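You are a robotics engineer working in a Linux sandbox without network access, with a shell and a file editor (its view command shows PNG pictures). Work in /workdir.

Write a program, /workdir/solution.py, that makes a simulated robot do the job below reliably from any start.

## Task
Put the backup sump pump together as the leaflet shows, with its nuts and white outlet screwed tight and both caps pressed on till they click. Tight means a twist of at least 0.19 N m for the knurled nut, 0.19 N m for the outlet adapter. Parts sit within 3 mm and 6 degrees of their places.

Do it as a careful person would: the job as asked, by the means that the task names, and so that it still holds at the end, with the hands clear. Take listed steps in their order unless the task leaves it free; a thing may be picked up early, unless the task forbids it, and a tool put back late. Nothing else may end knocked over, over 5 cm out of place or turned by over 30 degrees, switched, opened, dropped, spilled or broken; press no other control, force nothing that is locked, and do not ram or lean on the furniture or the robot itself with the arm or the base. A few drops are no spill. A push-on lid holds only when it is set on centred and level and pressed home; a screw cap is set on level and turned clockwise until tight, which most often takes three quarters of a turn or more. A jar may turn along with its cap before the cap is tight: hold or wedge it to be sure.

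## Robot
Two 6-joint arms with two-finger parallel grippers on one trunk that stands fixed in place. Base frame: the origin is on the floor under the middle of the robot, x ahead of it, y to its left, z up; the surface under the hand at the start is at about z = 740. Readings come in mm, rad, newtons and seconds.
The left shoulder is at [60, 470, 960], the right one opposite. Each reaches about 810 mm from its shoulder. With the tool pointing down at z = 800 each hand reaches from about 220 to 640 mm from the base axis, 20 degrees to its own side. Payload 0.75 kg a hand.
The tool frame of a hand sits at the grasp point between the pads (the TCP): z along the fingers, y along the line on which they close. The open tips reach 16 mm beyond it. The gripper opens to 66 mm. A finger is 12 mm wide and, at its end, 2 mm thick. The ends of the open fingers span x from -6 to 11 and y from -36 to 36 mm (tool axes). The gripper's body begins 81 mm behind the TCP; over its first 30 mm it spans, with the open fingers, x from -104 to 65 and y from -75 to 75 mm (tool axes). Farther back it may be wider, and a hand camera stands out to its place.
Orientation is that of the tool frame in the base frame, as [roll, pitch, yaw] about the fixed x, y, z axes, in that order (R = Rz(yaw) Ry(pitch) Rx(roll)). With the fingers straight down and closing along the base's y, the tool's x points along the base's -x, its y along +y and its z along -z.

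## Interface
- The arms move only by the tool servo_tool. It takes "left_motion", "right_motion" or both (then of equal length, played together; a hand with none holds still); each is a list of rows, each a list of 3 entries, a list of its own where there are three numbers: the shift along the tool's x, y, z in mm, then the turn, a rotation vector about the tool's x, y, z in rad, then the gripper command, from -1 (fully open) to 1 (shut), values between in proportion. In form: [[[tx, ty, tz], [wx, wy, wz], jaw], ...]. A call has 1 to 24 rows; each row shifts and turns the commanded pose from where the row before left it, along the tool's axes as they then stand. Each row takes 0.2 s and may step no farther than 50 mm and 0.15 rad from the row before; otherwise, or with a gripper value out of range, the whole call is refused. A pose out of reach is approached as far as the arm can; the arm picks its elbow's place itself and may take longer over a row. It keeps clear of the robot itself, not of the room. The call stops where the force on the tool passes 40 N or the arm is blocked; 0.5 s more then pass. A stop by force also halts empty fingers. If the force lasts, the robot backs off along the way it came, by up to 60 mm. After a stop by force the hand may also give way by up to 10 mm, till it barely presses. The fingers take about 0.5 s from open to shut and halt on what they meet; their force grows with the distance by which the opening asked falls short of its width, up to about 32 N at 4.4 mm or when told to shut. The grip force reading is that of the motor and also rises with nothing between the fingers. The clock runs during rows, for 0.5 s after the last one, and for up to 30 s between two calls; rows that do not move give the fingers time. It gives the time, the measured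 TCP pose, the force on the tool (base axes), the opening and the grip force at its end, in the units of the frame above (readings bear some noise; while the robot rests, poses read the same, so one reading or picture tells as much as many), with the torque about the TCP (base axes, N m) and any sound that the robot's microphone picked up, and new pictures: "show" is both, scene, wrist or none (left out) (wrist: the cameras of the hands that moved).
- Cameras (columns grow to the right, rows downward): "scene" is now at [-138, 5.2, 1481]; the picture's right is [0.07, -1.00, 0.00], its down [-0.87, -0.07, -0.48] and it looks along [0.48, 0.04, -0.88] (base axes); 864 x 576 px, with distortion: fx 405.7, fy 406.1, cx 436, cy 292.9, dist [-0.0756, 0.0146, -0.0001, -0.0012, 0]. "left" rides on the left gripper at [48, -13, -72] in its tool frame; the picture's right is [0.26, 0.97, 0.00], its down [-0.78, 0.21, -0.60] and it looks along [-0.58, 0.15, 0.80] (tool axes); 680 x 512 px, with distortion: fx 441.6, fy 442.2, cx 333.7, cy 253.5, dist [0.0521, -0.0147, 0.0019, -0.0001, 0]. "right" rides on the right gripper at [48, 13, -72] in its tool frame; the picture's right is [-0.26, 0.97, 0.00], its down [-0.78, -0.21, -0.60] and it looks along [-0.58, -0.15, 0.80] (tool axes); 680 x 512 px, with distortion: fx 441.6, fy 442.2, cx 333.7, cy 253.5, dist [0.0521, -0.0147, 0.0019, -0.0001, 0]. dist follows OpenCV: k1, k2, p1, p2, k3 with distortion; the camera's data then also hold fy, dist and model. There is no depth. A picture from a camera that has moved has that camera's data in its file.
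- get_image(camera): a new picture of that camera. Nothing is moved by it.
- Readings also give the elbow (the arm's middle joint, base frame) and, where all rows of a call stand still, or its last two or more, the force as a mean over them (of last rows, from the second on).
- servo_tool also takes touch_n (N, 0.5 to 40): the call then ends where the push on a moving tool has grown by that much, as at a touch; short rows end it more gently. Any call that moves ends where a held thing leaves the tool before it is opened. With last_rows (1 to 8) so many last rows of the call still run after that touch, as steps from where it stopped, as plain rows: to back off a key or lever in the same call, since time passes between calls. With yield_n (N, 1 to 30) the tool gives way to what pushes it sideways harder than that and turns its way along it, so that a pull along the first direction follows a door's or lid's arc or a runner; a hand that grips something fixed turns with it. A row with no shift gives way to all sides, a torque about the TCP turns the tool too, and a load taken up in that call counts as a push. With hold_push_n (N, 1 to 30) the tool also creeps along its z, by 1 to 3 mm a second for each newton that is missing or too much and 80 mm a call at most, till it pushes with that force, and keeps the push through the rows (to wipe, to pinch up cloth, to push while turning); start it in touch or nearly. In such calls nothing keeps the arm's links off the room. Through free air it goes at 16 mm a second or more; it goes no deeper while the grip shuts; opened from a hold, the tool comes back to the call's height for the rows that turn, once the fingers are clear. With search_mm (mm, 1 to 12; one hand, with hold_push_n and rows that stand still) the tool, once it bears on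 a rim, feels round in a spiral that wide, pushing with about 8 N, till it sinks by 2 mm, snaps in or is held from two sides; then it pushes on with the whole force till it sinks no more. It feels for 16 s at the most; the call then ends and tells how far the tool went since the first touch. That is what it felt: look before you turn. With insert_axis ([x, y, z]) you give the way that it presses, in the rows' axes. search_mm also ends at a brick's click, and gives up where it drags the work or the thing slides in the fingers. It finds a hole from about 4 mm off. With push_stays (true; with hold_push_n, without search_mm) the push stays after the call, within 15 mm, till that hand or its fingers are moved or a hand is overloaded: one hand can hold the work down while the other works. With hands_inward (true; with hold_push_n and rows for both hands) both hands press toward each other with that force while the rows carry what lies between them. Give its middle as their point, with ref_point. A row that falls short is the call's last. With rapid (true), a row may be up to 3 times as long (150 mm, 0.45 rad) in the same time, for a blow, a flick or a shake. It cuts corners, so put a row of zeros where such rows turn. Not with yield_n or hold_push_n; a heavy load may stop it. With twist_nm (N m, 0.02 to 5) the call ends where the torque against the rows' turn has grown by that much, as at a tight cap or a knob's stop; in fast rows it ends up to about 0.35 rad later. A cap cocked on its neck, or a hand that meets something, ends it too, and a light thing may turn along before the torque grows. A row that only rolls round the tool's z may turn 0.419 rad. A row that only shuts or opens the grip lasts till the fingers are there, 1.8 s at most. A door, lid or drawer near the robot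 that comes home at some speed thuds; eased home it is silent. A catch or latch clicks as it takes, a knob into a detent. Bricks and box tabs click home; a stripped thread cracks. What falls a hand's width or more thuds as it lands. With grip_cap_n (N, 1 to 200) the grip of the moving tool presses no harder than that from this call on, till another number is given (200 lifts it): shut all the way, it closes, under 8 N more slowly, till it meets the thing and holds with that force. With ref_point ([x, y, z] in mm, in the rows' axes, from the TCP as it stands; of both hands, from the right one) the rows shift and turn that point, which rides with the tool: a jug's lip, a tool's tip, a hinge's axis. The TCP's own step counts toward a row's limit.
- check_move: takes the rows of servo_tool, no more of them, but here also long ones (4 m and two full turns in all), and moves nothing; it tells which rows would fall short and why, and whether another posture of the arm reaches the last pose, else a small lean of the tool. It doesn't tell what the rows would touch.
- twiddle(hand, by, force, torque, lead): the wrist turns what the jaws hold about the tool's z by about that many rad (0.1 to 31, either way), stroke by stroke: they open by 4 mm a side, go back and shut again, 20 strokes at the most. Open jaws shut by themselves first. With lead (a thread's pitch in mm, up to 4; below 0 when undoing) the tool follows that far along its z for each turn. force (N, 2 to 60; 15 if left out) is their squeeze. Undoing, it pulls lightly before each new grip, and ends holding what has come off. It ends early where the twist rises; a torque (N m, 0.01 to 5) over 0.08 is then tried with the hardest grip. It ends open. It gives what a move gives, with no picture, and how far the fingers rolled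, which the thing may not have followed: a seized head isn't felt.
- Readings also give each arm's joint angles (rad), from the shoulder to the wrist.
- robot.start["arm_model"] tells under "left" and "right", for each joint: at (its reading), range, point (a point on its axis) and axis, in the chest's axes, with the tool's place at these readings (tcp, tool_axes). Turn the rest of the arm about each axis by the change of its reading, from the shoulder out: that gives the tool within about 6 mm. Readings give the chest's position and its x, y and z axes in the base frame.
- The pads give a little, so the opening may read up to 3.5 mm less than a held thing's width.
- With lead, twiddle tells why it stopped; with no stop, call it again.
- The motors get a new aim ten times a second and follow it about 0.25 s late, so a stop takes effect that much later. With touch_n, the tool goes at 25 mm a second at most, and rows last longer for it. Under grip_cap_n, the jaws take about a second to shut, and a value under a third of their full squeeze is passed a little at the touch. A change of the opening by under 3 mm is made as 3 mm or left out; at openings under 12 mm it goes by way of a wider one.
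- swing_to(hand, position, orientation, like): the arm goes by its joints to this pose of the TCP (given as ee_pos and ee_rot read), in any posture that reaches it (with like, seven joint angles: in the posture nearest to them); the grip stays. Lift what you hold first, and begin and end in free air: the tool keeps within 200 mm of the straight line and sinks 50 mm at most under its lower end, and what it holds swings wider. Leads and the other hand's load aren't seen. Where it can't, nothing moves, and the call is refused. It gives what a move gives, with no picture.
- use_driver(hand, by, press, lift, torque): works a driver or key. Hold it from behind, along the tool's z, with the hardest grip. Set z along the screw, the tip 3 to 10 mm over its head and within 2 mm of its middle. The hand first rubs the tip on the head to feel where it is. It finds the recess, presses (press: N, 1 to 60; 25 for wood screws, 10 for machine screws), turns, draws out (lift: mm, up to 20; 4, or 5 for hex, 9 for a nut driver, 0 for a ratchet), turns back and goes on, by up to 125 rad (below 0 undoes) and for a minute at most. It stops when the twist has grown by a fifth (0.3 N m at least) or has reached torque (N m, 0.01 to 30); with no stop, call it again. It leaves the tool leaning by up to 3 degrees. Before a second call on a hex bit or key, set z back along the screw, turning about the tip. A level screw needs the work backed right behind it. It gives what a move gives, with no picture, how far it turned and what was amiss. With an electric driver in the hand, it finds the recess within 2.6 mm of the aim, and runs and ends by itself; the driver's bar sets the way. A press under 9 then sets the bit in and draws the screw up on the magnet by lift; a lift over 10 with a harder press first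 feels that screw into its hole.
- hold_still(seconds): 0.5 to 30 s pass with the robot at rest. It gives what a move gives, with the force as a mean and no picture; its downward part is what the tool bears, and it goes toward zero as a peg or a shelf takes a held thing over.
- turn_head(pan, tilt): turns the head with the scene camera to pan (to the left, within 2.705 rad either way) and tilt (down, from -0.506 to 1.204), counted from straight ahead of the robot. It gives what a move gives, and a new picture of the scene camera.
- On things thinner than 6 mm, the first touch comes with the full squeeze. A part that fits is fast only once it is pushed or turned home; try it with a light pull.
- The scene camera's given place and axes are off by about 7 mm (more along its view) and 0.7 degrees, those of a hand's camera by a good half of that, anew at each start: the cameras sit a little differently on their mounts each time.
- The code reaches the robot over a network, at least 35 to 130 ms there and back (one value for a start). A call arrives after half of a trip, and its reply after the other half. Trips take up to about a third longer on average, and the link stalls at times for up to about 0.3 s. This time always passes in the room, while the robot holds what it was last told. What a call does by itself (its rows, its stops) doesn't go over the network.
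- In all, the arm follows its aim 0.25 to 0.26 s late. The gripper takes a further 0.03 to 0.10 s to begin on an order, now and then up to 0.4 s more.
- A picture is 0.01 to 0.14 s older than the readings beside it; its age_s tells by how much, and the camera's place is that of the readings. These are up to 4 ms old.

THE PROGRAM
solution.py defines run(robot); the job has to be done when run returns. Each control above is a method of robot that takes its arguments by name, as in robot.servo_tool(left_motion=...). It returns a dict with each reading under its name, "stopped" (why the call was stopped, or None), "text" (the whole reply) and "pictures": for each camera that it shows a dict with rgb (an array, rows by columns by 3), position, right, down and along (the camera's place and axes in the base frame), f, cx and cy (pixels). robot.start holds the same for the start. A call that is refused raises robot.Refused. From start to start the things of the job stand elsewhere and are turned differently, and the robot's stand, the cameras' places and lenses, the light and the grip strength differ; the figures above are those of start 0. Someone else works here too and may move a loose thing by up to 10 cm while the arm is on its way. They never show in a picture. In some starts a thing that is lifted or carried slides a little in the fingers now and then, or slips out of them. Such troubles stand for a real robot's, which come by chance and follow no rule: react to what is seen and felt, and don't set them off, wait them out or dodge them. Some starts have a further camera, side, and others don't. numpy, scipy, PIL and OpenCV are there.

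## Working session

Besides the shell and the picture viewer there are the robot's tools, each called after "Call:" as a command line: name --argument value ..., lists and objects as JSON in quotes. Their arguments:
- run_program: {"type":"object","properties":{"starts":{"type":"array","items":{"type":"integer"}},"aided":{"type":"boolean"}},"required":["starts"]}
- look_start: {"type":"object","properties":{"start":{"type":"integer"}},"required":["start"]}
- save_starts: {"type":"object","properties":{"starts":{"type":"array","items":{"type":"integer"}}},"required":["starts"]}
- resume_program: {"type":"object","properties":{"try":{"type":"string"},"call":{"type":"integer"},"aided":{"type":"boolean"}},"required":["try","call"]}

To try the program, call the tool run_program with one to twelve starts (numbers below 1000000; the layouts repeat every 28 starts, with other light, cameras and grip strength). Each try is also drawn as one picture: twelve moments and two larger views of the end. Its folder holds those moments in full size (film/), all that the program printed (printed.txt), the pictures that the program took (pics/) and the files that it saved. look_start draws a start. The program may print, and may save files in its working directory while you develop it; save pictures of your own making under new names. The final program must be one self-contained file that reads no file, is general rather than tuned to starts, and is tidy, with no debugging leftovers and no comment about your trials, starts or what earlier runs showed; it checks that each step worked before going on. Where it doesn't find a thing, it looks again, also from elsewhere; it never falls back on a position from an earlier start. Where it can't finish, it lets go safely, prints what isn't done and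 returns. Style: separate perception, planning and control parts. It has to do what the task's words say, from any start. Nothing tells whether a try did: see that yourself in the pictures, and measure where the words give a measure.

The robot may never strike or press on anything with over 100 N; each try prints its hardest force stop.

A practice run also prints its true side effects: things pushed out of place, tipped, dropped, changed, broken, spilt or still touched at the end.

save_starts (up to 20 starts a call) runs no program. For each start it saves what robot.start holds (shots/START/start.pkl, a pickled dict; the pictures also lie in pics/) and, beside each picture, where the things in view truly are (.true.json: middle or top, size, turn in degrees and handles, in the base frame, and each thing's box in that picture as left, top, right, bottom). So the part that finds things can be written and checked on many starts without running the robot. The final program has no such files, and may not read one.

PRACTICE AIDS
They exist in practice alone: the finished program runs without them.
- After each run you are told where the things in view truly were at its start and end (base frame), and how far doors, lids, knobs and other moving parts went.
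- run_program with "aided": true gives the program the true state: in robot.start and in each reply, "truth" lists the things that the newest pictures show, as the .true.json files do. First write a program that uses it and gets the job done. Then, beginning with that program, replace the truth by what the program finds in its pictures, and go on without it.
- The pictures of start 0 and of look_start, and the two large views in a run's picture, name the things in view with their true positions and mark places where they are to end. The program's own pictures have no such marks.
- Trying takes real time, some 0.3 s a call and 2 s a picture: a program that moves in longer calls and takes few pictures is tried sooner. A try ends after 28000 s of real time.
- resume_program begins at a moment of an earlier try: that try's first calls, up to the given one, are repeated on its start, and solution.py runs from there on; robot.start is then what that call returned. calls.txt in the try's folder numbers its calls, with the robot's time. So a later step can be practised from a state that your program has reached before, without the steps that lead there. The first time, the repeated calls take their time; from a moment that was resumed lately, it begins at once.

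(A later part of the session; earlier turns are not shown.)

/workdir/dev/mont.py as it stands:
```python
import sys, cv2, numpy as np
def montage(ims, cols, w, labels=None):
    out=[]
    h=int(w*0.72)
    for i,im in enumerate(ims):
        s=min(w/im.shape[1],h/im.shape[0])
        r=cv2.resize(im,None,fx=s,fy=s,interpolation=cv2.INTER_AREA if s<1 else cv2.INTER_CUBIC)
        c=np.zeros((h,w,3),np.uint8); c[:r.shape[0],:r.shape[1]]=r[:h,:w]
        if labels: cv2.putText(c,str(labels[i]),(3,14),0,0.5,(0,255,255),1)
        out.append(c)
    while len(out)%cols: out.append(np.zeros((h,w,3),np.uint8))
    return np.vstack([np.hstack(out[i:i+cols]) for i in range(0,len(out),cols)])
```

```bash
cd /workdir/dev; cat src/70_skills*; ls /workdir/runs 2>/dev/null | tail -5; ls /workdir | head -30
```

```text
# ======================================================================================
# Control: looking and handling
# ======================================================================================

DROPS = np.array([0, 4, 8, 14])


class Scout:
    """Moves the hands about and keeps the world's estimate true to their pictures."""

    def __init__(self, robot):
        self.world = World(['housing', 'rack'] + [seat.name for seat in SEATS])
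        self.housing, self.arms = self.world['housing'], self.world.arms
        self.rig, self.bench, self.chance = Rig(robot, self.world), Bench(), np.random.default_rng(0)

    def space(self, *but, other=None):
        return Space(self.world, self.bench, but, other=other)

    def held(self, hand):
        return next((thing for thing in self.world.known() if thing.carrier is self.arms[hand]), None)

    def travel(self, hand, tool, show=False):
        arm, thing = self.arms[hand], self.held(hand)
        if self.rig.drives[hand].adrift:
            self.rig.anchor(hand)
        spheres = hand_spheres(hand, max(arm.width, self.rig.drives[hand].opening))
        if thing:
            spheres = np.vstack([spheres, part_spheres(thing.shape, thing.local)])
        for _ in range(8):
            path = plan_path(self.space(other=OTHER[hand]), arm, within_reach(arm, tool), spheres)
            if self.rig.follow(hand, path, still=2 * show, show=show):
                return
            if not self.rig.stopped_by_friction(hand):
                break
        raise Setback(f'the {hand} arm was stopped on its way', arm.tool()[:3, 3])

    def rise(self, hand, height, **options):
        goal = lift(height) @ self.arms[hand].tool()
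        for _ in range(4):
            if self.rig.glide(hand, goal, **options) or not self.rig.stopped_by_friction(hand):
                break

    def park(self, hand):
        place = np.array([250, 370 * SIDE[hand], 1040])
        if norm(self.arms[hand].tool()[:3, 3] - place) > 40:
            self.travel(hand, shift(place) @ pointing(bearing(place - SHOULDER[hand]), 0))

    def make_way(self, hand):
        self.park(OTHER[hand])

    def settle(self, hand, goal, point, tolerance):
        """Nudge the tool till a point that rides on it is where the goal has it."""
        for _ in range(3):
            miss = spot(self.arms[hand].tool(), point) - spot(goal, point)
            note('  settle', miss)
            if norm(miss * (1, 1, 0.4)) < tolerance:
                break
            self.rig.glide(hand, goal)

    def look(self, hand, *wanted):
        """Refine the estimate by a new picture. Returns the wanted things that it does not bear out."""
        picture = self.world.develop(hand, self.rig.picture(hand))
        mark(self, hand, picture)
        seen = self.world.observe(hand, picture, wanted)
        unseen = [thing for thing in wanted if thing not in seen and not self.world.regain(hand, picture, thing)]
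        snap(self, hand, picture, seen, [thing for thing in wanted if thing not in seen and thing not in unseen])
        return unseen

    def expect(self, hand, *wanted):
        for thing in self.look(hand, *wanted):
            place = thing.place
            if thing.loose and thing.upset:
                self.world.lose(thing)
            thing.upset = thing.upset or thing.loose
            raise Setback(f'the {thing.name} is not seen where it should be', place)

    def study(self, hand, picture, least=0.0):
        """Go over a picture for what has gone from its place and for what is still to be found. Returns what is found."""
        world = self.world
        mark(self, hand, picture)
        seen = world.observe(hand, world.develop(hand, picture))
        for thing in world.known():
            if thing.misses >= 2 and not (thing.fixed or thing.in_hand or world.regain(hand, picture, thing)):
                note('lost', thing.name)
                world.lose(thing)
        found = find_missing(world, self.bench, hand, picture, least)
        seen.update(found)
        if world['motor'] in seen and world['motor'].carrier is None:
            turn_motor_by_pins(world, hand, picture, world['motor'])
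        snap(self, hand, picture, seen)
        return found

    def go_to_view(self, hand, tool):
        self.make_way(hand)
        self.rig.drives[hand].opening = OPEN
        self.travel(hand, tool, show=True)

    def vantage(self, thing):
        return close_view(self.space(thing), thing, [hand for hand in SIDE if not self.held(hand)], self.chance)

    def check_ends(self, hand, thing):
        if thing.name == 'rod' and self.world.find_ends(hand, self.world.develop(hand, self.rig.picture(hand)), thing):
            self.look(hand, thing)

    def inspect(self, thing):
        """Tell from close by how a part rests, which may not show from afar."""
        hand, tool = self.vantage(thing)
        if hand is None:
            return
        self.go_to_view(hand, tool)
        picture, place, pose = self.rig.picture(hand), thing.middle, thing.pose
        self.world.lose(thing)
        mark(self, hand, picture)
        self.world.observe(hand, self.world.develop(hand, picture))
        if not find_on_bench(self.world, self.bench, hand, picture, thing, place):
            self.world.put(thing, pose, spread_of(5, 0.4, 0.01, 0.1))
            if not self.world.track(hand, picture, thing, 0.75, 0.85):
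                self.world.lose(thing)
                thing.decoys.append(place)
        snap(self, hand, picture, {thing})
        if thing.known and thing.fallen:
            self.check_ends(hand, thing)
        note('  inspected', thing.name, thing.known and (thing.middle, np.degrees(tilt_of(thing.pose)), np.degrees(bearing(thing.pose[:3, 2]))))

    def take_first_views(self):
        """Learn how the cameras sit and how the arms err, from pictures of the whole bench top."""
        shots = []
        for hand in SIDE:
            self.rig.anchor(hand)
            self.park(hand)
        for hand, arm in self.arms.items():
            pictures = []
            for (x, y), *way in FIRST_VIEWS:
                self.travel(hand, viewing(hand, np.array([x, y * SIDE[hand], TABLE]), *way), show=True)
                pictures.append(self.rig.picture(hand))
                shots.append((hand, arm.joints, pictures[-1]))
            arm.mount, arm.window = fit_mount(hand, pictures[:4]), pictures[-1]
            self.park(hand)
        for least in (15, 0):
            for hand, joints, picture in shots:
                self.world.moved(hand, joints, OPEN)
                self.study(hand, picture, least)
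                if not least:
                    self.bench.add(self.world, hand, picture)
                picture.maps.clear()
        self.rig.read(self.rig.reply)
        self.bench.update(self.world)

    def survey(self):
        """Find the bench top and all the parts."""
        self.take_first_views()
        self.search(least=3)
        self.world['rack'].fixed = True

    def search(self, near=None, least=0):
        """Look from new places, at least that often, till all things are found."""
        last = None
        for count in range(28):
            missing = [thing for thing in self.world.things if thing.local is None]
            if not missing and count >= least:
                return
            for thing in missing if count in (8, 18) else ():
                thing.upset, thing.decoys, self.bench.searched[:] = True, [], 0
            interest = self.bench.interest(near)
            views = {hand: best_view(self.space(), hand, arm.window, interest) for hand, arm in self.arms.items()
                     if not self.held(hand)}
            last = hand = max(views, key=lambda hand: views[hand][0] * (1.4 if hand == last else 1))
            note('search', [thing.name for thing in missing], hand, views[hand][0], views[hand][1][:3, 3])
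            self.go_to_view(hand, views[hand][1])
            picture = self.rig.picture(hand)
            found = self.study(hand, picture)
            self.bench.add(self.world, hand, picture)
            self.bench.update(self.world)
            for thing in found:
                if thing.upset and thing.loose and len(thing.rests) > 1:
                    self.inspect(thing)
        raise DeadEnd('not found: ' + ', '.join(thing.name for thing in missing))


class Handler(Scout):
    """Picks parts up, sets them down, passes them from hand to hand, and drags the housing."""

    def depth_of(self, thing, hold):
        """How far below a part's top the fingertips are in a hold."""
        up = thing.pose[2, :3] if thing.carrier is None else UP
        return ((thing.shape.hull - spot(hold, PAD_TIP)) @ up).max()

    def approach(self, hand, thing, tool, step):
        """Move the open fingers towards a part. If the arm is held back, note the posture and do not push on."""
        arm = self.arms[hand]
        goal = within_reach(arm, tool)
        if not self.rig.glide(hand, goal, step, still=1, show=True) or norm((arm.tool() - goal)[:3, 3]) > 12:
            arm.denied.append(arm.readings_for(tool)[0])
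            raise Setback(f'the {hand} arm was held back on its way to the {thing.name}', thing.place)

    def reach_for(self, hand, thing, hold, wider=0.0):
        """Bring the open fingers round a part along their own line, looking on the way."""
        above = min(self.depth_of(thing, hold), 28 if thing.name == 'housing' else np.inf)
        self.rig.drives[hand].opening = GRIPS[thing.name].opening + wider
        self.travel(hand, thing.pose @ hold @ lift(-above - 45), show=True)
        for back, step in ((above + 8, 12), (0, 7)):
            self.expect(hand, thing)
            if not back:
                self.settle(hand, thing.pose @ hold @ lift(-above - 8), PAD_TIP, 2.5)
            self.approach(hand, thing, thing.pose @ hold @ lift(-back), step)
        self.look(hand, thing)
        self.settle(hand, thing.pose @ hold, PAD_TIP, 1.3)

    def pinch(self, hand, thing):
        grip = GRIPS[thing.name]
        self.rig.play(hand, opening=0)
        thing.upset = thing.name != 'housing'
        note('  shut', thing.name, self.arms[hand].width, self.rig.reply[hand + '_finger_force'])
        if not grip.fits(self.arms[hand].width):
            self.rig.play(hand, opening=grip.opening)
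            raise Setback(f'the fingers did not get the {thing.name}', thing.place)

    def take(self, hand, thing, hold):
        """Shut the fingers on a part, which they centre between them."""
        self.reach_for(hand, thing, hold)
        self.pinch(hand, thing)
        tool = self.arms[hand].tool()
        aside = (inverse(tool) @ thing.pose @ hold)[1, 3]
        self.world.put(thing, shift(-aside * tool[:3, 1]) @ thing.pose, spread_of(0.1, 0.1, 0.002, 0.02), self.arms[hand])
        self.world.let_slide(thing, SLIDING)

    def check_hold(self, hand, thing, *others, hidden=False):
        """Look at a held part, which may have slid in the fingers or out of them. One that may be hidden need only be felt."""
        if not GRIPS[thing.name].fits(self.arms[hand].width):
            raise Setback(f'the {thing.name} is not in the hand', thing.place)
        self.world.let_slide(thing)
        for unseen in self.look(hand, thing, *others):
            if not hidden and (unseen is thing or unseen.misses):
                raise Setback(f'the {unseen.name} is not seen where it should be', unseen.place)

    def take_weight(self, hand, thing):
        """Let the arm bear a heavy part, after sliding it nearer if the shoulder could not lift it from where it stands."""
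        arm, drive, mass = self.arms[hand], self.rig.drives[hand], GRIPS[thing.name].mass
        offset = plan_slide(self.space(), arm, thing)
        goal = shift(offset) @ arm.tool()
        drive.bear(mass / 2)
        for _ in range(4):
            note('  slide', offset, 'torque', shoulder_torque(arm.joints, mass), 'left', goal[:3, 3] - arm.tool()[:3, 3])
            if norm((goal - arm.tool())[:2, 3]) < 12:
                break
            self.rig.glide(hand, goal, 6, free=False, still=1)
        drive.bear(mass)

    def pick(self, hand, thing, hold):
        self.make_way(hand)
        self.take(hand, thing, hold)
        if GRIPS[thing.name].mass:
            self.take_weight(hand, thing)
        self.rise(hand, 40, step=10, still=1, show=True)
        self.check_hold(hand, thing)
        note('  in hand', to_twist(thing.local @ hold) * (1, 1, 1, 57, 57, 57))

    def let_go(self, hand, thing, pose, covariance, carrier=None):
        """Open the fingers, take the part as left at a pose, and rise to look at it."""
        self.rig.play(hand, opening=min(self.arms[hand].width + 10, OPEN))
        self.rig.drives[hand].bear(0.0)
        self.world.put(thing, pose, covariance, carrier)
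        self.rise(hand, self.depth_of(thing, inverse(pose) @ self.arms[hand].tool()) + 12, still=1, show=True)
        self.expect(hand, thing)

    def set_down(self, hand, thing, site):
        """Put a held part on the bench, or let it go just above if the fingertips stand out below it."""
        for site in lift(DROPS) @ site:
            spin = best_spin(self.space(), hand, thing, site, 40)
            if spin is not None:
                break
        else:
            raise Setback(f'the {thing.name} cannot be set down as it is held')
        self.travel(hand, lift(35) @ site @ spin @ inverse(thing.local), show=True)
        self.world.let_slide(thing)
        self.look(hand, thing)
        self.rig.glide(hand, lift(-1.5) @ site @ spin @ inverse(thing.local), 6, free=False)
        covariance = spread_of(4.0, 0.4, 0.01, 0.08) if lies(site) else spread_of(2.0, 0.3, 0.003, 0.03)
        self.let_go(hand, thing, thing.at_rest(thing.pose), covariance)

    def shift_part(self, thing, leg):
        self.pick(leg.hand, thing, leg.hold)
        self.set_down(leg.hand, thing, leg.site)

    def hand_over(self, giver, thing, to_go):
        """Pass a part to the other hand in the air."""
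        taker = OTHER[giver]
        cost, pose, hold = plan_meeting(self.space(), thing, giver, inverse(thing.local), to_go)
        note('  meeting', cost, pose is not None and (pose[:3, 3], np.degrees(tilt_of(pose)), np.degrees(np.pi - tilt_of(hold))))
        if np.isinf(cost):
            raise Setback(f'the {thing.name} cannot be passed on as it is held')
        self.make_way(giver)
        self.travel(giver, pose @ inverse(thing.local), show=True)
        self.check_hold(giver, thing)
        self.take(taker, thing, hold)
        self.rig.play(giver, opening=GRIPS[thing.name].width + 12)
        self.rig.glide(giver, self.arms[giver].tool() @ lift(-65))
        self.park(giver)
        self.check_hold(taker, thing)
        self.check_ends(taker, thing)
        note('  in hand', to_twist(thing.local @ hold) * (1, 1, 1, 57, 57, 57))

    def tug(self, hand, direction):
        """Draw the pinched housing a little way, by the wrist and the waist alone: the other joints' friction would stop the call."""
        rig, arm, drive = self.rig, self.arms[hand], self.rig.drives[hand]
        joints, start = arm.joints, spot(arm.tool(), PAD_TIP)
        motion, used, stroke = tip_motion(joints), [0, 3, 4, 5], np.zeros(6)
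        demands = np.array([motion[0], motion[1], motion[5], heading(joints[0]) @ motion[3:]])
        stroke[used] = np.linalg.solve(demands[:, used], np.r_[40 * direction[:2], 0, 0])
        force = np.where(stroke == 0, *[drive.bias_for(joints, pull * direction + 9 * UP) for pull in (4, 9)])
        rig.play(hand, [drive.at_ease(joints) + gone * stroke + share * force
                        for gone, share in ((0, 0.4), (0, 0.8), (0.2, 1), (0.4, 1), (0.6, 1), (0.8, 1), (1, 1))], still=1)
        rig.ease(hand)
        gone = (spot(arm.tool(), PAD_TIP) - start) * (1, 1, 0)
        rig.play(hand, opening=GRIPS['housing'].opening, show=True)
        self.world.put(self.housing, shift(gone) @ self.housing.pose, spread_of(5, 0.3, 0.003, 0.08))
        self.expect(hand, self.housing)
        note('  tug', hand, np.degrees(bearing(direction)), 'gone', gone, 'now', self.housing.place, np.degrees(bearing(self.housing.pose[:3, 0])))

    def draw_near(self):
        """Drag the housing to where the hands can work on it, moving aside the parts that are in its way."""
        at_wall, hold, stuck = None, None, []
        for _ in range(30):
            tugs, blockers = plan_drag(self.world, self.bench, stuck)
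            note('drag plan', [(hand[0], int(np.degrees(bearing(direction)))) for hand, direction, _ in tugs], [thing.name for thing in blockers])
            hand, direction, _ = tugs[0] if tugs and not blockers else (None,) * 3
            last, hold = hold, hand and plan_tug(self.space(), hand, direction, hold if hand == at_wall else None)
            if at_wall and (hand != at_wall or hold is None or norm(spot(hold, PAD_TIP) - spot(last, PAD_TIP)) > 25
                            or hold[:3, 1] @ last[:3, 1] < 0.9):
                self.rise(at_wall, 45)
                at_wall = None
            if blockers:
                leg = plan_clearing(self.world, self.bench, blockers[0], tugs)
                if np.isinf(leg.cost):
                    stuck.append(blockers[0])
                else:
                    self.shift_part(blockers[0], leg)
                continue
            if hold is None:
                return
            if at_wall:
                self.rig.glide(hand, self.housing.pose @ hold, 7, still=1)
            else:
                self.make_way(hand)
                self.reach_for(hand, self.housing, hold)
            at_wall = hand
            self.pinch(hand, self.housing)
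            self.tug(hand, direction)
        raise Setback('the housing does not come within reach')
062_start1042
062_start1043
062_start1044
062_start1045
063_start1042
dev
pics
runs
shots
solution.py
start0
view
```

```bash
cd /workdir/dev; cat src/50_plan* | head -330
```

```text
# ======================================================================================
# Planning: holds, free space and paths
# ======================================================================================

JOINT_LOW = np.array([-2.9, -1.6, 0.0, -2.8, 0.18, -2.9])
JOINT_HIGH = np.array([2.9, 1.29, 2.9, 2.8, 2.1, 2.9])
LOWEST_SHOULDER, LEAST_BEND = 1.2, 0.28
EASY_TORQUE, LIFTING_TORQUE = 11.5, 12.7
DECK = (178.0, 885.0)
LEANS = np.radians([0, 10, 19, 27, 34, 41, 48, 54, -15, -30, -45])
SPINS = turn(Z, np.arange(24) * np.pi / 12)


@dataclass
class Grip:
    """The fingers meet a part this high, this far from their tips and this far from its axis.

    A part that is to be handed over may be taken at one of the lower heights. To be turned over, it is taken at the
    shallow height and depth, which leave room for the fingertips whichever way it rests.
    """
    width: float
    height: float
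    depth: float
    offset: float = 0.0
    play: float = 20.0
    lower: tuple = ()
    shallow: tuple = ()
    widest: float = 0.0
    mass: float = 0.0

    @property
    def opening(self):
        return min(self.width + self.play, OPEN)

    def fits(self, width):
        """Whether fingers that have shut to this width hold the part."""
        return self.width - 5 < width < max(self.width, self.widest) + 3

    def holds(self, leans=LEANS, spins=SPINS, height=None, depth=None, tilt=0.0):
        """Tool poses in the part's frame, for each lean and side and for each spin about the part's axis."""
        pinch = shift((depth or self.depth) * UP - PAD_TIP)
        sides = (self.offset, -self.offset) if self.offset else (0,)
        return np.array([spins @ shift((0, y, height or self.height)) @ turn(X, -np.sign(y) * tilt) @ pointing(0, lean) @ pinch
                         for lean in leans for y in sides])


GRIPS = {
    'housing': Grip(35, 35, 9, offset=58.5, play=18),
    'shaft': Grip(8, 68, 7, play=18, lower=(28,), shallow=(28, 3.5)),
    'impeller': Grip(24, 40, 10, shallow=(36, 5)),
    'ring': Grip(7.3, 4, 3.5, offset=49.3, play=16),
    'motor': Grip(56, 45, 13, mass=0.72),
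    'nut': Grip(24.4, 11.5, 5.5, shallow=(9.5, 3.5)),
    'poppet': Grip(11.8, 33, 5.5, shallow=(25, 3.5)),
    'adapter': Grip(43, 37, 9, shallow=(15, 6), widest=51.6),
    'riser': Grip(33.4, 62, 13, lower=(22,), shallow=(45, 8)),
    'rod': Grip(8, 118, 11, lower=(52, 76), shallow=(76, 3.5)),
    'bumper': Grip(22, 9, 5.5, shallow=(8, 3.5)),
    'float': Grip(48, 33, 11, shallow=(28, 7)),
    'cap': Grip(49.4, 10.5, 6.5, shallow=(9.5, 4)),
    'stop': Grip(20.8, 10.5, 6.5, shallow=(9.5, 3.5)),
}


def part_spheres(shape, pose):
    """Small spheres on the rims of a part's solids."""
    points = [(x, y, z) + radius * direction for x, y, _, radius, low, high in shape.solids
              for z in np.linspace(low, high, 2 + int((high - low) / 25))
              for direction in heading(np.linspace(0, 2 * np.pi, 4 + int(radius / 3), endpoint=False))]
    return np.c_[carry(pose, np.array(points)), np.zeros(len(points))]


def footprint(shape, pose):
    """Discs (x, y, top, radius) that cover a body as seen from above."""
    top = carry(pose, shape.hull)[:, Z].max()
    return [(*spot(pose, (x, y, z))[:2], top if lies(pose) else pose[2, 3] + high, radius)
            for x, y, _, radius, low, high in shape.solids
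            for z in np.linspace(low, high, 1 + lies(pose) * int(2 + (high - low) / 25))]


def padded(spheres):
    """Radii of a hand's spheres, with an allowance that grows away from the fingertips."""
    return spheres[:, 3] + 0.035 * norm(spheres[:, :3] - FINGERTIP * UP)


class Space:
    """What a hand has to keep clear of: bodies (shape, pose), and the other hand if that is named."""

    def __init__(self, world, bench, but=(), extra=(), other=None):
        self.world, self.bench, self.other = world, bench, other
        self.bodies = [(thing.shape, thing.pose) for thing in world.known(but) if not thing.in_hand] + list(extra)

    def distance(self, points, limit=70.0):
        """Signed distance of points from all things, the bench top, the tall furniture and the robot's deck."""
        x, _, z = points.T
        nearest = np.minimum(z - TABLE + 3, corner_distance(x - DECK[0], z - DECK[1]))
        nearest = np.minimum(nearest, self.bench.at(self.bench.room, points))
        for shape, pose in self.bodies:
            hull = carry(pose, shape.hull)
            near = np.flatnonzero(((points > hull.min(0) - limit) & (points < hull.max(0) + limit)).all(1))
            nearest[near] = np.minimum(nearest[near], shape.distance(carry(inverse(pose), points[near])))
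        if self.other:
            arm = self.world.arms[self.other]
            spheres, local = hand_spheres(self.other, arm.width), carry(inverse(arm.tool()), points)
            near = np.flatnonzero(norm(local) < 300)
            nearest[near] = np.minimum(nearest[near], (cdist(local[near], spheres[:, :3]) - padded(spheres)).min(1))
        return nearest

    def clearance(self, tools, spheres):
        """The least gap of the spheres at each tool pose."""
        centres = carry(tools, spheres[:, :3])
        return (self.distance(centres.reshape(-1, 3)).reshape(centres.shape[:-1]) - padded(spheres)).min(-1)

    def posture_cost(self, hand, tools, least_bend=LEAST_BEND):
        """How awkward the arm is at each tool pose: much so if it would fall a little short, infinitely if far."""
        joints, bend = self.world.arms[hand].readings_for(tools)
        shoulder, forearm, wrist, roll = (joints[..., i] for i in (1, 3, 4, 5))
        cost = (6 * np.maximum(0, 0.6 - bend) + 50 * np.maximum(0, shoulder - 1.12) + 0.5 * forearm ** 2 + 0.12 * roll ** 2
                + 2 * np.maximum(0, 0.8 - wrist) + 15 * np.maximum(0, 0.42 - wrist) + 1.2 * tilt_of(tools @ turn(Y, np.pi))
                + 12 * (shoulder > LOWEST_SHOULDER))
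        reached = (bend > least_bend) & ((joints > JOINT_LOW) & (joints < JOINT_HIGH)).all(-1)
        return np.where(reached, cost, np.inf)

    def cost(self, hand, tools, width, rise, mass=0.0, least_bend=LEAST_BEND):
        """Cost of being at each tool pose, and that much above it, with the fingers this wide; infinite if it can't be."""
        cost = np.maximum(self.posture_cost(hand, tools, least_bend), self.posture_cost(hand, lift(rise) @ tools, least_bend))
        if mass:
            cost += 2.5 * np.maximum(0, shoulder_torque(self.world.arms[hand].readings_for(tools)[0], mass) - EASY_TORQUE)
        reached = np.isfinite(cost)
        cost[reached] += gap_cost(self.clearance(tools[reached], hand_spheres(hand, width)))
        before_lens = np.c_[carry(nominal_mount(hand), np.outer((0, 12, 24), UP)), np.zeros(3)]
        cost[reached] += 0.5 * np.clip(10 - self.clearance(tools[reached], before_lens), 0, 15)
        return cost

    def taking_cost(self, hand, tools, grip):
        """Cost of coming to each tool pose along the fingers' line, and of lifting a part from there.

        Postures like one that the arm was kept from cost more.
        """
        arm, cost = self.world.arms[hand], self.cost(hand, tools, grip.opening, 40, grip.mass)
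        for denied in arm.denied:
            cost += 15 * (norm((arm.readings_for(tools)[0] - denied)[..., :3]) < 0.15)
        leaning = np.isfinite(cost) & (tools[..., 2, 2] > -0.85)
        for back in (40, 80):
            cost[leaning] += gap_cost(self.clearance(tools[leaning] @ lift(-back), hand_spheres(hand, grip.opening))) / 2
        return cost


def gap_cost(gap):
    return np.where(gap > 0.5, 0.35 * np.maximum(0, 7 - gap), 20 - 5 * gap) + np.where(gap > -2, 0, np.inf)


def cheapest(cost):
    return np.unravel_index(np.argmin(cost), np.shape(cost))


def between(start, end, step, angle=0.1):
    """Poses along the straight way from one pose to another, without the first."""
    offset, twist = end[:3, 3] - start[:3, 3], to_twist(inverse(start) @ end)
    count = int(max(norm(offset) / step, norm(twist[3:]) / angle)) + 1
    return np.array([shift(offset * k) @ start @ from_twist(np.r_[0, 0, 0, twist[3:] * k])
                     for k in np.arange(1, count + 1) / count])


def within_reach(arm, tool):
    """A tool pose, drawn towards the shoulder as far as the arm needs."""
    inward = heading(bearing(SHOULDER[arm.hand] - spot(tool, (0, 0, -HAND_LENGTH))))
    options = shift(np.outer(np.arange(0, 200, 2.0), inward)) @ tool
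    joints, bend = arm.readings_for(options)
    return options[np.argmax((bend > 0.6 * LEAST_BEND) & (joints[:, 1] < LOWEST_SHOULDER + 0.012))]


def plan_path(space, arm, goal, spheres):
    """Joint readings along a way to a tool pose: direct if that is clear, else up, over and down."""
    start, best = arm.tool(), (-np.inf, None)
    for height in (0, 800, 830, 870, 910, 950, 1000, 1060):
        up, over = (within_reach(arm, lift(max(0.0, height - tool[2, 3])) @ tool) for tool in (start, goal))
        rising, sinking = (arm.readings_for(between(a, b, 25))[0] for a, b in ((start, up), (over, goal)))
        first, last = rising[-1], arm.readings_for(over)[0]
        count = int(np.abs((last - first) * (1.6, 1.6, 1.2, 1, 1, 0.8)).max() / 0.05) + 1
        joints = np.vstack([rising, np.linspace(first, last, count + 1)[1:], sinking])
        joints[:, 4] = np.minimum(joints[:, 4], JOINT_HIGH[4] + 0.04)
        tools = arm.tool(joints)
        from_ends = np.minimum(norm(tools[:, :3, 3] - start[:3, 3]), norm(tools[:, :3, 3] - goal[:3, 3]))
        gaps = space.clearance(np.array([start, *tools]), spheres)
        wanted = np.minimum(min(gaps[0], gaps[-1]) - 2 + 0.12 * from_ends, 28)
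        spare = (gaps[1:] - wanted).min()
        best = max(best, (spare, joints), key=lambda option: option[0])
        if spare >= 0:
            break
    return best[1]


FIRST_VIEWS = (((470, 300), 350, -0.1, 1.3), ((640, 220), 430, 0.2, 0.5), ((600, -50), 450, 0.3, -0.3),
               ((330, -50), 420, 0.0, 0.6), ((340, 170), 400, -0.25, -0.7))


def viewing(hand, targets, distance, lean, spin):
    """Tool poses from which the hand's camera has these points in view, above the gap between the fingers."""
    sight = spot(nominal_mount(hand), unit(np.array([0, -0.25, 1])) * distance)
    return shift(targets) @ pointing(bearing(targets - SHOULDER[hand]), lean) @ turn(Z, spin * SIDE[hand]) @ shift(-sight)


def close_view(space, thing, hands, chance):
    """The hand and the tool pose for a close look at a part, one of the good ones by chance; None if no hand gets near it."""
    options = []
    for hand in hands:
        ways = list(itertools.product((180, 220, 270), (-0.3, 0.1, 0.4, 0.7), (-0.7, 0.0, 0.7, 1.3)))
        tools = np.array([viewing(hand, thing.middle, *way) for way in ways])
        eyes = (tools @ nominal_mount(hand))[:, :3, 3]
        sight = space.distance(np.linspace(thing.middle + 25 * UP, eyes, 12).reshape(-1, 3)).reshape(12, -1)[1:].min(0)
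        cost = space.posture_cost(hand, tools) + 0.04 * np.array(ways)[:, 0] + 0.3 * np.maximum(0, 22 - sight)
        cost += chance.uniform(0, 3, len(cost))
        cost[space.clearance(tools, hand_spheres(hand, OPEN)) < 20] = np.inf
        options += [(cost.min(), hand, tools[cost.argmin()])] if np.isfinite(cost.min()) else []
    return min(options, key=lambda option: option[0], default=[None] * 3)[1:]


def best_view(space, hand, window, interest):
    """The tool pose whose picture, masked like the window, shows most of what is of interest; and how much."""
    points, weights = space.bench.points[::4, ::4].reshape(-1, 3), interest[::4, ::4].ravel()
    points, weights = (values[weights > 0.02 * weights.max()] for values in (points, weights))
    targets = space.bench.points[8::14, 8::14].reshape(-1, 3)
    ways = itertools.product((300, 400), (-0.3, 0.1, 0.5), (-0.7, 0.3, 1.3))
    tools = np.concatenate([viewing(hand, targets, *way) for way in ways])
    tools = tools[space.posture_cost(hand, tools) < 3]
    tools = tools[space.clearance(tools, hand_spheres(hand, OPEN)) > 25]
    gains = np.array([well_shown(window, carry(to_camera, points)) @ weights for to_camera in inverse(tools @ nominal_mount(hand))])
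    return gains.max(), tools[gains.argmax()]


# ======================================================================================
# Planning: how each part gets to its seat
# ======================================================================================

RESTAGING, HANDING_OVER = 5.0, 7.0
STROKE_STEP = np.radians(5)
MEETING_PLACE = np.array([370.0, 0.0, 990.0])


@dataclass
class Seat:
    """A part's place in the frame of the part that takes it, with heights above that place.

    At the entry the two parts first meet, and at the release the fingers let go. A part with a pitch is then screwed
    down, and one that clicks is pressed on. One that lies farther to the side than the slack has missed its seat.
    """
    name: str
    base: str
    place: tuple
    entry: float
    release: float = 0.0
    pitch: float = 0.0
    clicks: bool = False
    slack: float = 2.5

    def admits(self, offset):
        """Whether a held part whose foot is seen at this offset from the seat has got past the entry."""
        down = offset[2] < self.release + 3
        return offset[2] < max(self.entry - 3.5, self.release + 1) and norm(offset[:2]) < self.slack + (4 if down else 1)


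SEATS = [
    Seat('shaft', 'housing', (0, 0, 6), 18), Seat('impeller', 'shaft', (0, 0, 18), 58),
    Seat('ring', 'housing', (0, 0, 46), 4, 4, slack=14), Seat('motor', 'housing', (0, 0, 52), 32),
    *[Seat('nut', 'housing', (x, y, 72), 12, 6, pitch=1.0) for x, y in STUDS],
    Seat('poppet', 'housing', (*OUTLET, 36), 18), Seat('adapter', 'housing', (*OUTLET, 50), 12, 7, pitch=2.2),
    Seat('riser', 'adapter', (0, 0, 25), 22), Seat('rod', 'housing', (*SOCKET, 8), 22),
    Seat('bumper', 'rod', (0, 0, 22), 113, 4), Seat('float', 'rod', (0, 0, 36), 99),
    Seat('cap', 'motor', (0, 0, 62), 11, 3, clicks=True), Seat('stop', 'rod', (0, 0, 125), 10, 2, clicks=True),
]


@dataclass
class Leg:
    """One carry of a part: the hand, its pose in the part's frame, and where to: 'goal', 'bench' or 'hand'."""
    cost: float
    hand: str = None
    hold: np.ndarray = None
    to: str = 'goal'
    site: np.ndarray = None


def blindness(hand, name, holds):
    """Cost of holds in which the camera misses the part's foot, or looks so level that a dark or white part hardly shows."""
    cameras = holds @ nominal_mount(hand)
    _, y, z = np.moveaxis(inverse(cameras)[..., :3, 3], -1, 0)
    elevation, off_plumb = np.arctan2(-y, z), np.pi - tilt_of(cameras)
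    poor, blind = (elevation < 0.3) | (elevation > 0.47), (elevation < 0.17) | (elevation > 0.58)
    return (8 * np.clip(np.abs(elevation) - 0.42, 0, 0.3) + (name in IN_RACK) * (2 * poor + 14 * blind)
            + (name in ('adapter', 'bumper', 'cap')) * 45 * np.maximum(0, off_plumb - 1.1))


def delivery_costs(space, thing, goal, rise):
    """For each hand and each of a part's usual holds, the cost of bringing the part down to a goal."""
    grip = GRIPS[thing.name]
    holds = grip.holds()
    costs = np.array([space.cost(hand, goal @ holds, grip.width + 8, rise, grip.mass) + blindness(hand, thing.name, holds[:, :1])
                      for hand in SIDE])
    return np.broadcast_to(costs.min(-1, keepdims=True), costs.shape) if thing.shape.round else costs


def first_leg(holds, taking, to_go, sites, tables, last='goal', ends=()):
    """The first carry of the cheapest route, given for each hand and hold the costs of taking a part and of its last carry.

    On the way it may be set down at sites, which have such a table of costs each. The route may also stop at the
    first sites, the ends.
    """
    target = np.full(to_go.shape, -1)
    for _ in range(4 * bool(sites)):
        remaining = (tables + to_go).min((1, 2, 3), keepdims=True)
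        remaining[:len(ends)] = 0
        onward = tables + remaining + RESTAGING
        target, to_go = np.where(onward.min(0) < to_go, onward.argmin(0), target), np.minimum(onward.min(0), to_go)
    best = cheapest(taking + to_go)
    index = np.broadcast_to(target, taking.shape)[best]
    return Leg((taking + to_go)[best], list(SIDE)[best[0]], holds[best[1:]], *([last] if index < 0 else ['bench', sites[index]]))


def plan_leg(space, thing, to_go, spots=()):
    """The first carry of the cheapest route to a goal, by way of free spots on the bench if that is cheaper."""
    grip = GRIPS[thing.name]
    holds = grip.holds()

    def costs(site):
        return np.array([space.taking_cost(hand, site @ holds, grip) for hand in SIDE])

    taking = costs(thing.pose)
```

```bash
cd /workdir/dev; ls ../runs | tail -16; cat ../runs/062_start1042/printed.txt; echo; cat ../runs/062_start1043/printed.txt; ls ../runs/062_start1043; cat t64.py; cat pv.py
```

```text
058_start1027
059_start1027
061_start1027
061_start1034
061_start1035
061_start1036
061_start1037
061_start1038
062_start1039
062_start1040
062_start1041
062_start1042
062_start1043
062_start1044
062_start1045
063_start1042
Setback: the nut is not in the hand.
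Setback: no way is found to bring the shaft to its place.
Setback: no way is found to bring the shaft to its place.
Setback: no way is found to bring the shaft to its place.
Setback: no way is found to bring the shaft to its place.
Setback: no way is found to bring the shaft to its place.
Setback: no way is found to bring the shaft to its place.
Setback: no way is found to bring the shaft to its place.
Stopped: no way is found to bring the shaft to its place. Not done: fit the shaft, fit the impeller, fit the ring, fit the motor, fit the nut, fasten the nut, fit the poppet, fit the adapter, fasten the adapter, fit the riser, fit the rod, fit the bumper, fit the float, fit the cap, fit the stop.

Setback: the nut is not seen where it should be.
Setback: the nut is not in the hand.
Setback: the nut does not screw down.
Setback: the nut does not screw down.
Setback: the nut does not screw down.
Setback: the nut does not screw down.
Setback: the nut does not screw down.
Stopped: the nut does not screw down. Not done: fit the nut, fasten the nut, fit the poppet, fit the adapter, fasten the adapter, fit the riser, fit the rod, fit the bumper, fit the float, fit the cap, fit the stop.
calls.txt
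film
film.png
pics
printed.txt
solution.py
import sys,glob,os,json,cv2,numpy as np
from mont import montage
from vis import *
def row(run,a,b):
    ims=[]
    for f in sorted(glob.glob(f'/workdir/runs/{run}/pics/*.png'),key=lambda f:int(os.path.basename(f).split('_')[0])):
        n=int(os.path.basename(f).split('_')[0])
        if a<=n<=b and ('left' in f or 'right' in f):
            d=json.load(open(f[:-3]+'json'));C=np.eye(4);C[:3,:3]=np.array([d['right'],d['down'],d['along']]).T;C[:3,3]=d['position']
            T=C@inverse(nominal_mount('left' if 'left' in f else 'right'))
            im=cv2.resize((255*(cv2.imread(f)/255.)**.7).astype('uint8')[70:310,220:460],None,fx=1,fy=1)
            cv2.putText(im,'%s %d z%.1f'%(run[-4:],n,T[2,3]),(3,16),0,.55,(0,255,255),2);ims.append(im)
    return ims
A=sys.argv[1:];ims=[]
for i in range(0,len(A),3): ims+=row(A[i],int(A[i+1]),int(A[i+2]))
cv2.imwrite('/workdir/view/b.png',montage(ims,8,240))
"""python pv.py run a b : montage of the program's pictures numbered a..b"""
import sys,glob,cv2,os
from mont import montage
d=sorted(glob.glob(f'/workdir/runs/{sys.argv[1]}*'))[-1];a,b=map(int,sys.argv[2:4]);ims=[]
for f in sorted(glob.glob(d+'/pics/*.png'),key=lambda f:int(os.path.basename(f).split('_')[0])):
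    if a<=int(os.path.basename(f).split('_')[0])<=b:
        im=(255*(cv2.imread(f)/255.)**.75).astype('uint8');cv2.putText(im,os.path.basename(f)[:-4],(5,28),0,1,(0,255,255),2);ims.append(im)
cols=2 if len(ims)<=4 else 3 if len(ims)<=9 else 4
cv2.imwrite('/workdir/view/a.png',montage(ims,cols,680 if cols<3 else 520 if cols==3 else 400))
```

```bash
cd /workdir/dev; cat src/50_plan* | tail -n +330; grep -n "" ../runs/062_start1043/calls.txt | sed -n '1,5p'; wc -l ../runs/062_start1043/calls.txt; ls ../runs/062_start1043/pics | grep png | wc -l
```

```text
    taking = costs(thing.pose)
    if not len(spots) or (taking + to_go).min() <= to_go.min() + RESTAGING:
        return first_leg(holds, taking, to_go, [], None)
    tables = np.array([costs(site) for site in spots])
    if thing.shape.round:
        return first_leg(holds, taking, to_go, spots, tables.min(-1, keepdims=True))
    tables = np.array([np.roll(table, -k, -1) for table in tables for k in range(0, len(SPINS), 3)])
    return first_leg(holds, taking, to_go, [site @ spin for site in spots for spin in SPINS[::3]], tables)


def plan_meeting(space, thing, giver, given, to_go):
    """How the other hand takes a part out of the giver's hold: the cost, the part's pose in the air and the new hold."""
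    grip, taker = GRIPS[thing.name], OTHER[giver]
    cost = to_go[list(SIDE).index(taker)]
    cost = (cost if thing.name in IN_RACK else np.minimum(cost, 2 * RESTAGING + 4 * np.abs(LEANS)[:, None])).ravel()
    holds, cost = grip.holds().reshape(-1, 4, 4)[np.isfinite(cost)], cost[np.isfinite(cost)]
    giving, taking = hand_spheres(giver, grip.width + 12), hand_spheres(taker, grip.opening)
    gaps = np.full(len(holds), np.inf)
    for giver_back, taker_back in ((0, 0), (0, 25), (0, 55), (25, 0), (55, 0)):
        centres = carry(holds @ lift(-taker_back), taking[:, :3]).reshape(-1, 3)
        distances = cdist(centres, carry(given @ lift(-giver_back), giving[:, :3])) - padded(giving)
        gaps = np.minimum(gaps, (distances.min(1).reshape(len(holds), len(taking)) - padded(taking)).min(1))
    cost = cost + gap_cost(gaps - 2)
    best = np.argsort(cost)[:30]
    if not len(best) or np.isinf(cost[best[0]]):
        return np.inf, None, None
    aims = np.concatenate([pointing(np.arange(12) * np.pi / 6, lean) for lean in (0.25, 0.6, 0.95, 1.3)])
    tools = (shift(MEETING_PLACE) @ aims[:, None] @ SPINS[::2]).reshape(-1, 4, 4)
    tools = tools[space.posture_cost(giver, tools) < 5]
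    takers = tools[:, None] @ inverse(given) @ holds[best]
    crossing = sum(np.maximum(0, 70 - SIDE[hand] * spot(poses, -HAND_LENGTH * UP)[..., 1])
                   for hand, poses in ((giver, tools[:, None]), (taker, takers)))
    total = (space.posture_cost(giver, tools)[:, None] + cost[best] + 0.05 * crossing
             + np.maximum(space.posture_cost(taker, takers), space.posture_cost(taker, takers @ lift(-70))))
    offer, hold = cheapest(total)
    return total.min(), tools[offer] @ inverse(given), holds[best[hold]]


def plan_handover(space, thing, to_go):
    """The cheapest way to pick a part up so that the other hand can take it over."""
    grip, options = GRIPS[thing.name], []
    for hand, height in itertools.product(SIDE, grip.lower):
        holds = grip.holds(np.r_[LEANS, np.radians([64, 75])], height=height)
        costs = space.taking_cost(hand, thing.pose @ holds, grip)
        options += [(row.min(), hand, circuit[row.argmin()]) for row, circuit in zip(costs, holds) if np.isfinite(row.min())]
    legs = [Leg(cost + HANDING_OVER + plan_meeting(space, thing, hand, hold, to_go)[0], hand, hold, 'hand')
            for cost, hand, hold in options]
    return min(legs, key=lambda leg: leg.cost, default=Leg(np.inf))


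def free_spots(space, thing, remoteness, count=8):
    """Poses on the bare bench top with room for the fingers, the least remote first."""
    points = space.bench.points[::3, ::3].reshape(-1, 3)
    points = points[space.bench.at(space.bench.bare, points) > thing.shape.radius + 14]
    for body in space.bodies:
        for x, y, top, radius in footprint(*body):
            points = points[norm(points[:, :2] - (x, y)) > radius + thing.shape.radius + 16 + 0.25 * min(top - TABLE, 160)]
    spots = []
    while len(points) and len(spots) < count:
        spots.append(points[remoteness(points).argmin()])
        points = points[norm(points - spots[-1]) > 55]
    return [shift(place) for place in spots]


def lying_sites(space, thing, spots):
    """The poses at these spots in which a part has room to lie on its side."""
    def has_room(site):
        outline = carry(site, thing.shape.hull) * (1, 1, 0) + (TABLE + 40) * UP
        return space.bench.at(space.bench.bare, outline).min() > 14 and space.distance(outline).min() > 25

    return list(filter(has_room, (site @ spin @ rest for site in spots for spin in SPINS[::2] for rest in thing.rests[1:2])))


def plan_righting(space, thing, to_go, lay=False):
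    """The first carry on the cheapest way to get a fallen part upright, onto the bench or into the other hand.

    With lay, the part is upright, and is to be laid down where it can later be righted.
    """
    grip = GRIPS[thing.name]
    holds = grip.holds(np.radians(np.arange(-175, 180, 10)), SPINS, *grip.shallow)

    def costs(site, most_askew=0.15):
        tools, cost = site @ holds, np.full((2, *holds.shape[:2]), np.inf)
        askew = np.abs(tools[..., 2, 1])
        apt = (askew < most_askew) & (tools[..., 2, 2] < -0.3)
        cost[:, apt] = [space.taking_cost(hand, tools[apt], grip) + 20 * askew[apt] for hand in SIDE]
        return cost

    spots = free_spots(space, thing, lambda points: reach_to(points).max(0), 7)
    spots += free_spots(space, thing, lambda points: norm(points - thing.place) + reach_to(points).min(0), 2)
    ends = [] if thing.name in IN_RACK else spots
    sites, taking = ends + lying_sites(space, thing, spots), costs(thing.pose, 0.6)
    tables = np.array([costs(site).min(-1, keepdims=True) for site in sites]).reshape(-1, 2, len(holds), 1)
    passing = np.full(tables.shape[1:], np.inf)
    leg = first_leg(holds, taking, passing, sites, tables, ends=ends)
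    if leg.cost < 30:
        return leg
    easy = np.minimum(tables.min(0, initial=np.inf), taking.min(-1, keepdims=True)) < 12
    for index, lean, _ in np.argwhere(easy):
        passing[index, lean] = HANDING_OVER + plan_meeting(space, thing, list(SIDE)[index], holds[lean, 0], to_go)[0]
    if lay and sites:
        remaining = (tables + passing).min((1, 2, 3))
        return first_leg(holds, taking, np.full(passing.shape, np.inf), sites, tables + remaining[:, None, None, None], ends=sites)
    return Leg(np.inf) if lay else first_leg(holds, taking, passing, sites, tables, 'hand', ends)


def reach_to(points):
    """Level distances of points from the left and the right shoulder."""
    return np.array([norm((points - shoulder)[..., :2]) for shoulder in SHOULDER.values()])


def plan_route(space, thing, goal, rise):
    """The first carry on the cheapest of all routes to a goal."""
    to_go = delivery_costs(space, thing, goal, rise)
    if thing.fallen:
        leg = plan_righting(space, thing, to_go)
    else:
        spots = [] if thing.name in IN_RACK else free_spots(space, thing, lambda points: reach_to(points).max(0))
        leg = plan_leg(space, thing, to_go, spots)
        if leg.cost > to_go.min() + HANDING_OVER + 4:
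            leg = min(leg, plan_handover(space, thing, to_go), key=lambda option: option.cost)
    note('leg', thing.name, leg.hand, leg.to, leg.cost, 'goal', to_go.min((1, 2)), 'lean', leg.hold is not None and np.degrees(np.pi - tilt_of(leg.hold)))
    return leg


def find_hindrance(world, bench, thing, goal, rise, cost):
    """The neighbour without which a part's route would cost much less; None if there is none."""
    neighbours = sorted((other for other in world.known([thing]) if other.loose), key=lambda other: norm(other.place - thing.place))
    return next((other for other in neighbours[:3]
                 if plan_route(Space(world, bench, [other]), thing, goal, rise).cost < cost - 12), None)


def plan_push(space, thing):
    """The hand, and its pose in a part's frame, whose shut fingertips best press on the part's top."""
    holds = Grip(0, thing.shape.height, 0).holds(LEANS[:6])
    cost = np.array([space.cost(hand, thing.pose @ holds, 0, 30) + 4 * tilt_of(holds @ turn(Y, np.pi)) for hand in SIDE])
    best = cheapest(cost)
    return (list(SIDE)[best[0]], holds[best[1:]]) if np.isfinite(cost[best]) else (None, None)


def plan_centring(space, site, offset):
    """The hand, and its pose in the ring's seat, that pinches the seat's lip and the side of the ring that stands off it."""
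    aside = norm(offset[:2])
    holds = Grip(12 + aside, 5, 3.5, offset=47 + aside / 2).holds()
    askew = 1 - unit(spot(holds, PAD_TIP) * (1, 1, 0)) @ heading(bearing(offset))
    cost = np.array([space.cost(hand, site @ holds, GRIPS['ring'].opening + aside, 40) + 30 * askew for hand in SIDE])
    best = cheapest(cost)
    return (list(SIDE)[best[0]], holds[best[1:]]) if np.isfinite(cost[best]) else (None, None)


def plan_slide(space, arm, thing):
    """The shift along the bench top that brings a heavy part to where the arm that holds it can lift it."""
    grip, tool = GRIPS[thing.name], arm.tool()
    spheres = np.vstack([hand_spheres(arm.hand, grip.width), part_spheres(thing.shape, thing.local)])
    directions = heading(bearing(SHOULDER[arm.hand] - thing.place) + np.radians(np.arange(-45, 46, 15)))
    offsets = directions[:, None] * np.arange(0, 200, 10.0)[:, None]
    tools = shift(offsets) @ tool
    gaps = space.clearance(lift(12) @ tools, spheres)
    free = np.minimum.accumulate(gaps, 1) > min(gaps[0, 0] - 1, 6)
    cost = np.maximum(shoulder_torque(arm.readings_for(tools)[0], grip.mass), LIFTING_TORQUE) + 0.002 * norm(offsets)
    return offsets[cheapest(np.where(free, cost, np.inf))]


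def best_spin(space, hand, thing, site, rise):
    """The turn about its axis with which a held part is best brought to a site; None if there is no way.

    The arm may stretch a little more than was planned, since no part sits in the fingers quite as planned.
    """
    spins = turn(Z, np.arange(48) * np.pi / 24) if thing.shape.round else SPINS[:1]
    tools = site @ spins @ inverse(thing.local)
    cost = space.cost(hand, tools, GRIPS[thing.name].width + 8, rise, least_bend=0.7 * LEAST_BEND) + 20 * np.abs(tools[:, 2, 1])
    return spins[cost.argmin()] if np.isfinite(cost.min()) else None


def plan_stroke(space, name, site):
    """The hand and the tool poses, in the site's frame, of the widest clockwise stroke on a screw part; and its cost."""
    grip, options = GRIPS[name], []
    holds = grip.holds(LEANS[:4], turn(Z, -np.arange(72) * STROKE_STEP)) @ shift((1.5, 0, 0))
    for hand, circuit in itertools.product(SIDE, holds):
        cost = space.cost(hand, site @ circuit, grip.width + 7, 15)
        order = np.roll(np.arange(len(circuit)), -cost.argmax())
        runs, count = ndimage.label(cost[order] < 5.5)
        for run in (order[runs == label] for label in range(1, count + 1)):
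            run = run[max(0, len(run) - 29) // 2:][:29]
            options.append((40 / len(run) + 0.5 * cost[run].mean() + 6 * tilt_of(circuit[0] @ turn(Y, np.pi)), hand, circuit[run]))
    return min(options, key=lambda option: option[0], default=(np.inf, None, None))


# ======================================================================================
# Planning: drawing the housing within reach
# ======================================================================================

TUG, TUG_SKEWS, TUG_REACH = 28.0, np.radians([-26, 0, 26]), 695.0
SCREW_REACH, CARRY_REACH = 580.0, 555.0


def plan_drag(world, bench, stuck=()):
    """The cheapest series of tugs (hand, direction, pose) on the housing, and the parts that are in its way.

    The housing is too heavy to lift, and a hand can only draw it roughly towards its own shoulder.
    """
    housing = world['housing']
    things = world.known([housing])
    discs = np.array([(x, y, TABLE, radius + (24 if thing.shape.radius < 45 else 8), index)
                      for index, thing in enumerate(things) for x, y, _, radius in footprint(thing.shape, thing.pose)]
                     + [(*bench.rest, 72, len(things))])
    prices = [np.inf if thing in stuck or thing.name in ('rack', 'ring', *IN_RACK) else 1.5 + 5 * GRIPS[thing.name].mass
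              for thing in things]
    prices, axes = prices + [np.inf], housing.pose[:3, :2]
    screws = np.vstack([STUDS, OUTLET]) @ axes.T

    def depths(place):
        local = (discs[:, :3] - place) @ axes
        return discs[:, 3] - housing.shape.distance(np.c_[local, np.full(len(local), 10.0)])

    def awkwardness(place):
        return ((np.maximum(0, reach_to(place + screws).min(0) - SCREW_REACH) ** 2).sum() / 150
                + np.maximum(0, reach_to(place).min(0) - 520) * 0.01
                + np.maximum(0, reach_to(place)[np.argmin(reach_to(world['motor'].place))] - CARRY_REACH) ** 2 / 200)

    allowed = np.maximum(depths(housing.place) + 1, 0)
    routes = [(0.0, housing.place, (), frozenset())]
    best = (awkwardness(housing.place), (), frozenset())
    for _ in range(10):
        onward = {}
        for (cost, place, tugs, blockers), hand, skew in itertools.product(routes, SIDE, TUG_SKEWS):
            direction = heading(bearing(SHOULDER[hand] - place) + skew)
            there = place + TUG * direction
            if norm((place - SHOULDER[hand])[:2]) > TUG_REACH or bench.at(bench.margin, there) < 80:
                continue
            met = frozenset(discs[depths(there) > allowed, 4].astype(int)) - blockers
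            cost += 0.4 + 0.3 * abs(skew) + sum(prices[index] for index in met) + 0.7 * bool(tugs and tugs[-1][0] != hand)
            cell = (hand, *np.rint(there[:2] / 12))
            if cost < min(best[0], onward.get(cell, (np.inf,))[0]):
                onward[cell] = (cost, there, tugs + ((hand, direction, shift(there - housing.place) @ housing.pose),), blockers | met)
        routes = list(onward.values())
        best = min([best] + [(cost + awkwardness(place), *rest) for cost, place, *rest in routes], key=lambda option: option[0])
    return best[1], [things[index] for index in best[2]]


def plan_removal(world, bench, thing, reserved, user):
    """The carry that takes a part to a near spot that is clear of reserved bodies and that a hand reaches easily."""
    if thing.fallen:
        return plan_righting(Space(world, bench, extra=reserved), thing, np.full((2, len(LEANS), len(SPINS)), np.inf))
    spots = free_spots(Space(world, bench, [thing], reserved), thing,
                       lambda points: norm(points - thing.place) + 3 * np.maximum(0, reach_to(points)[user] - 560), 6)
    space, legs = Space(world, bench), []
    for rank, site in enumerate(spots):
        site = site @ turn(Z, bearing(thing.pose[:3, 0]))
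        leg = plan_leg(space, thing, delivery_costs(Space(world, bench, [thing]), thing, site, 40))
        legs.append(Leg(leg.cost + 0.5 * rank, leg.hand, leg.hold, 'bench', site))
    return min(legs, key=lambda leg: leg.cost, default=Leg(np.inf))


def plan_clearing(world, bench, thing, tugs):
    """The carry that takes a part out of the housing's way, towards the hand that will need it."""
    seat = next(seat for seat in SEATS if seat.name == thing.name)
    way = [(SHAPES['housing'], shift(offset) @ pose) for _, _, pose in tugs for offset in 22 * heading(np.arange(4) * np.pi / 2)]
    tower = {'adapter': OUTLET, 'rod': SOCKET}.get(seat.base, seat.place[:2])
    return plan_removal(world, bench, thing, way, np.argmin(reach_to(spot(tugs[-1][2], (*tower, 0)))))


def plan_tug(space, hand, direction, last=None):
    """The hold on the chamber's wall for a tug in a direction, best like the last one; None if there is none."""
    housing, grip = space.world['housing'], GRIPS['housing']
    holds = np.concatenate([grip.holds(np.radians(np.arange(-30, 31, 10)), turn(Z, np.arange(48) * np.pi / 24), tilt=tilt)
                            for tilt in (0.07, 0.15)]).reshape(-1, 4, 4)
    tools = housing.pose @ holds
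    askew = 1 - unit((spot(tools, PAD_TIP) - housing.place) * (1, 1, 0)) @ direction
    cost = (space.cost(hand, tools, grip.opening, 40) + 14 * askew + 12 * np.abs(tools[:, 2, 1])
            + 4 * np.maximum(0, 1.1 - space.world.arms[hand].readings_for(tools)[1]))
    if last is not None:
        cost += 1.0 * (np.abs(holds - last).max((1, 2)) > 1e-6)
    return holds[cost.argmin()] if cost.min() < 20 else None
1:1 1.4 s swing_to
2:2 6.8 s servo_tool
3:3 8.3 s servo_tool
4:4 9.1 s swing_to
5:5 14.6 s servo_tool
2117 ../runs/062_start1043/calls.txt
191
```

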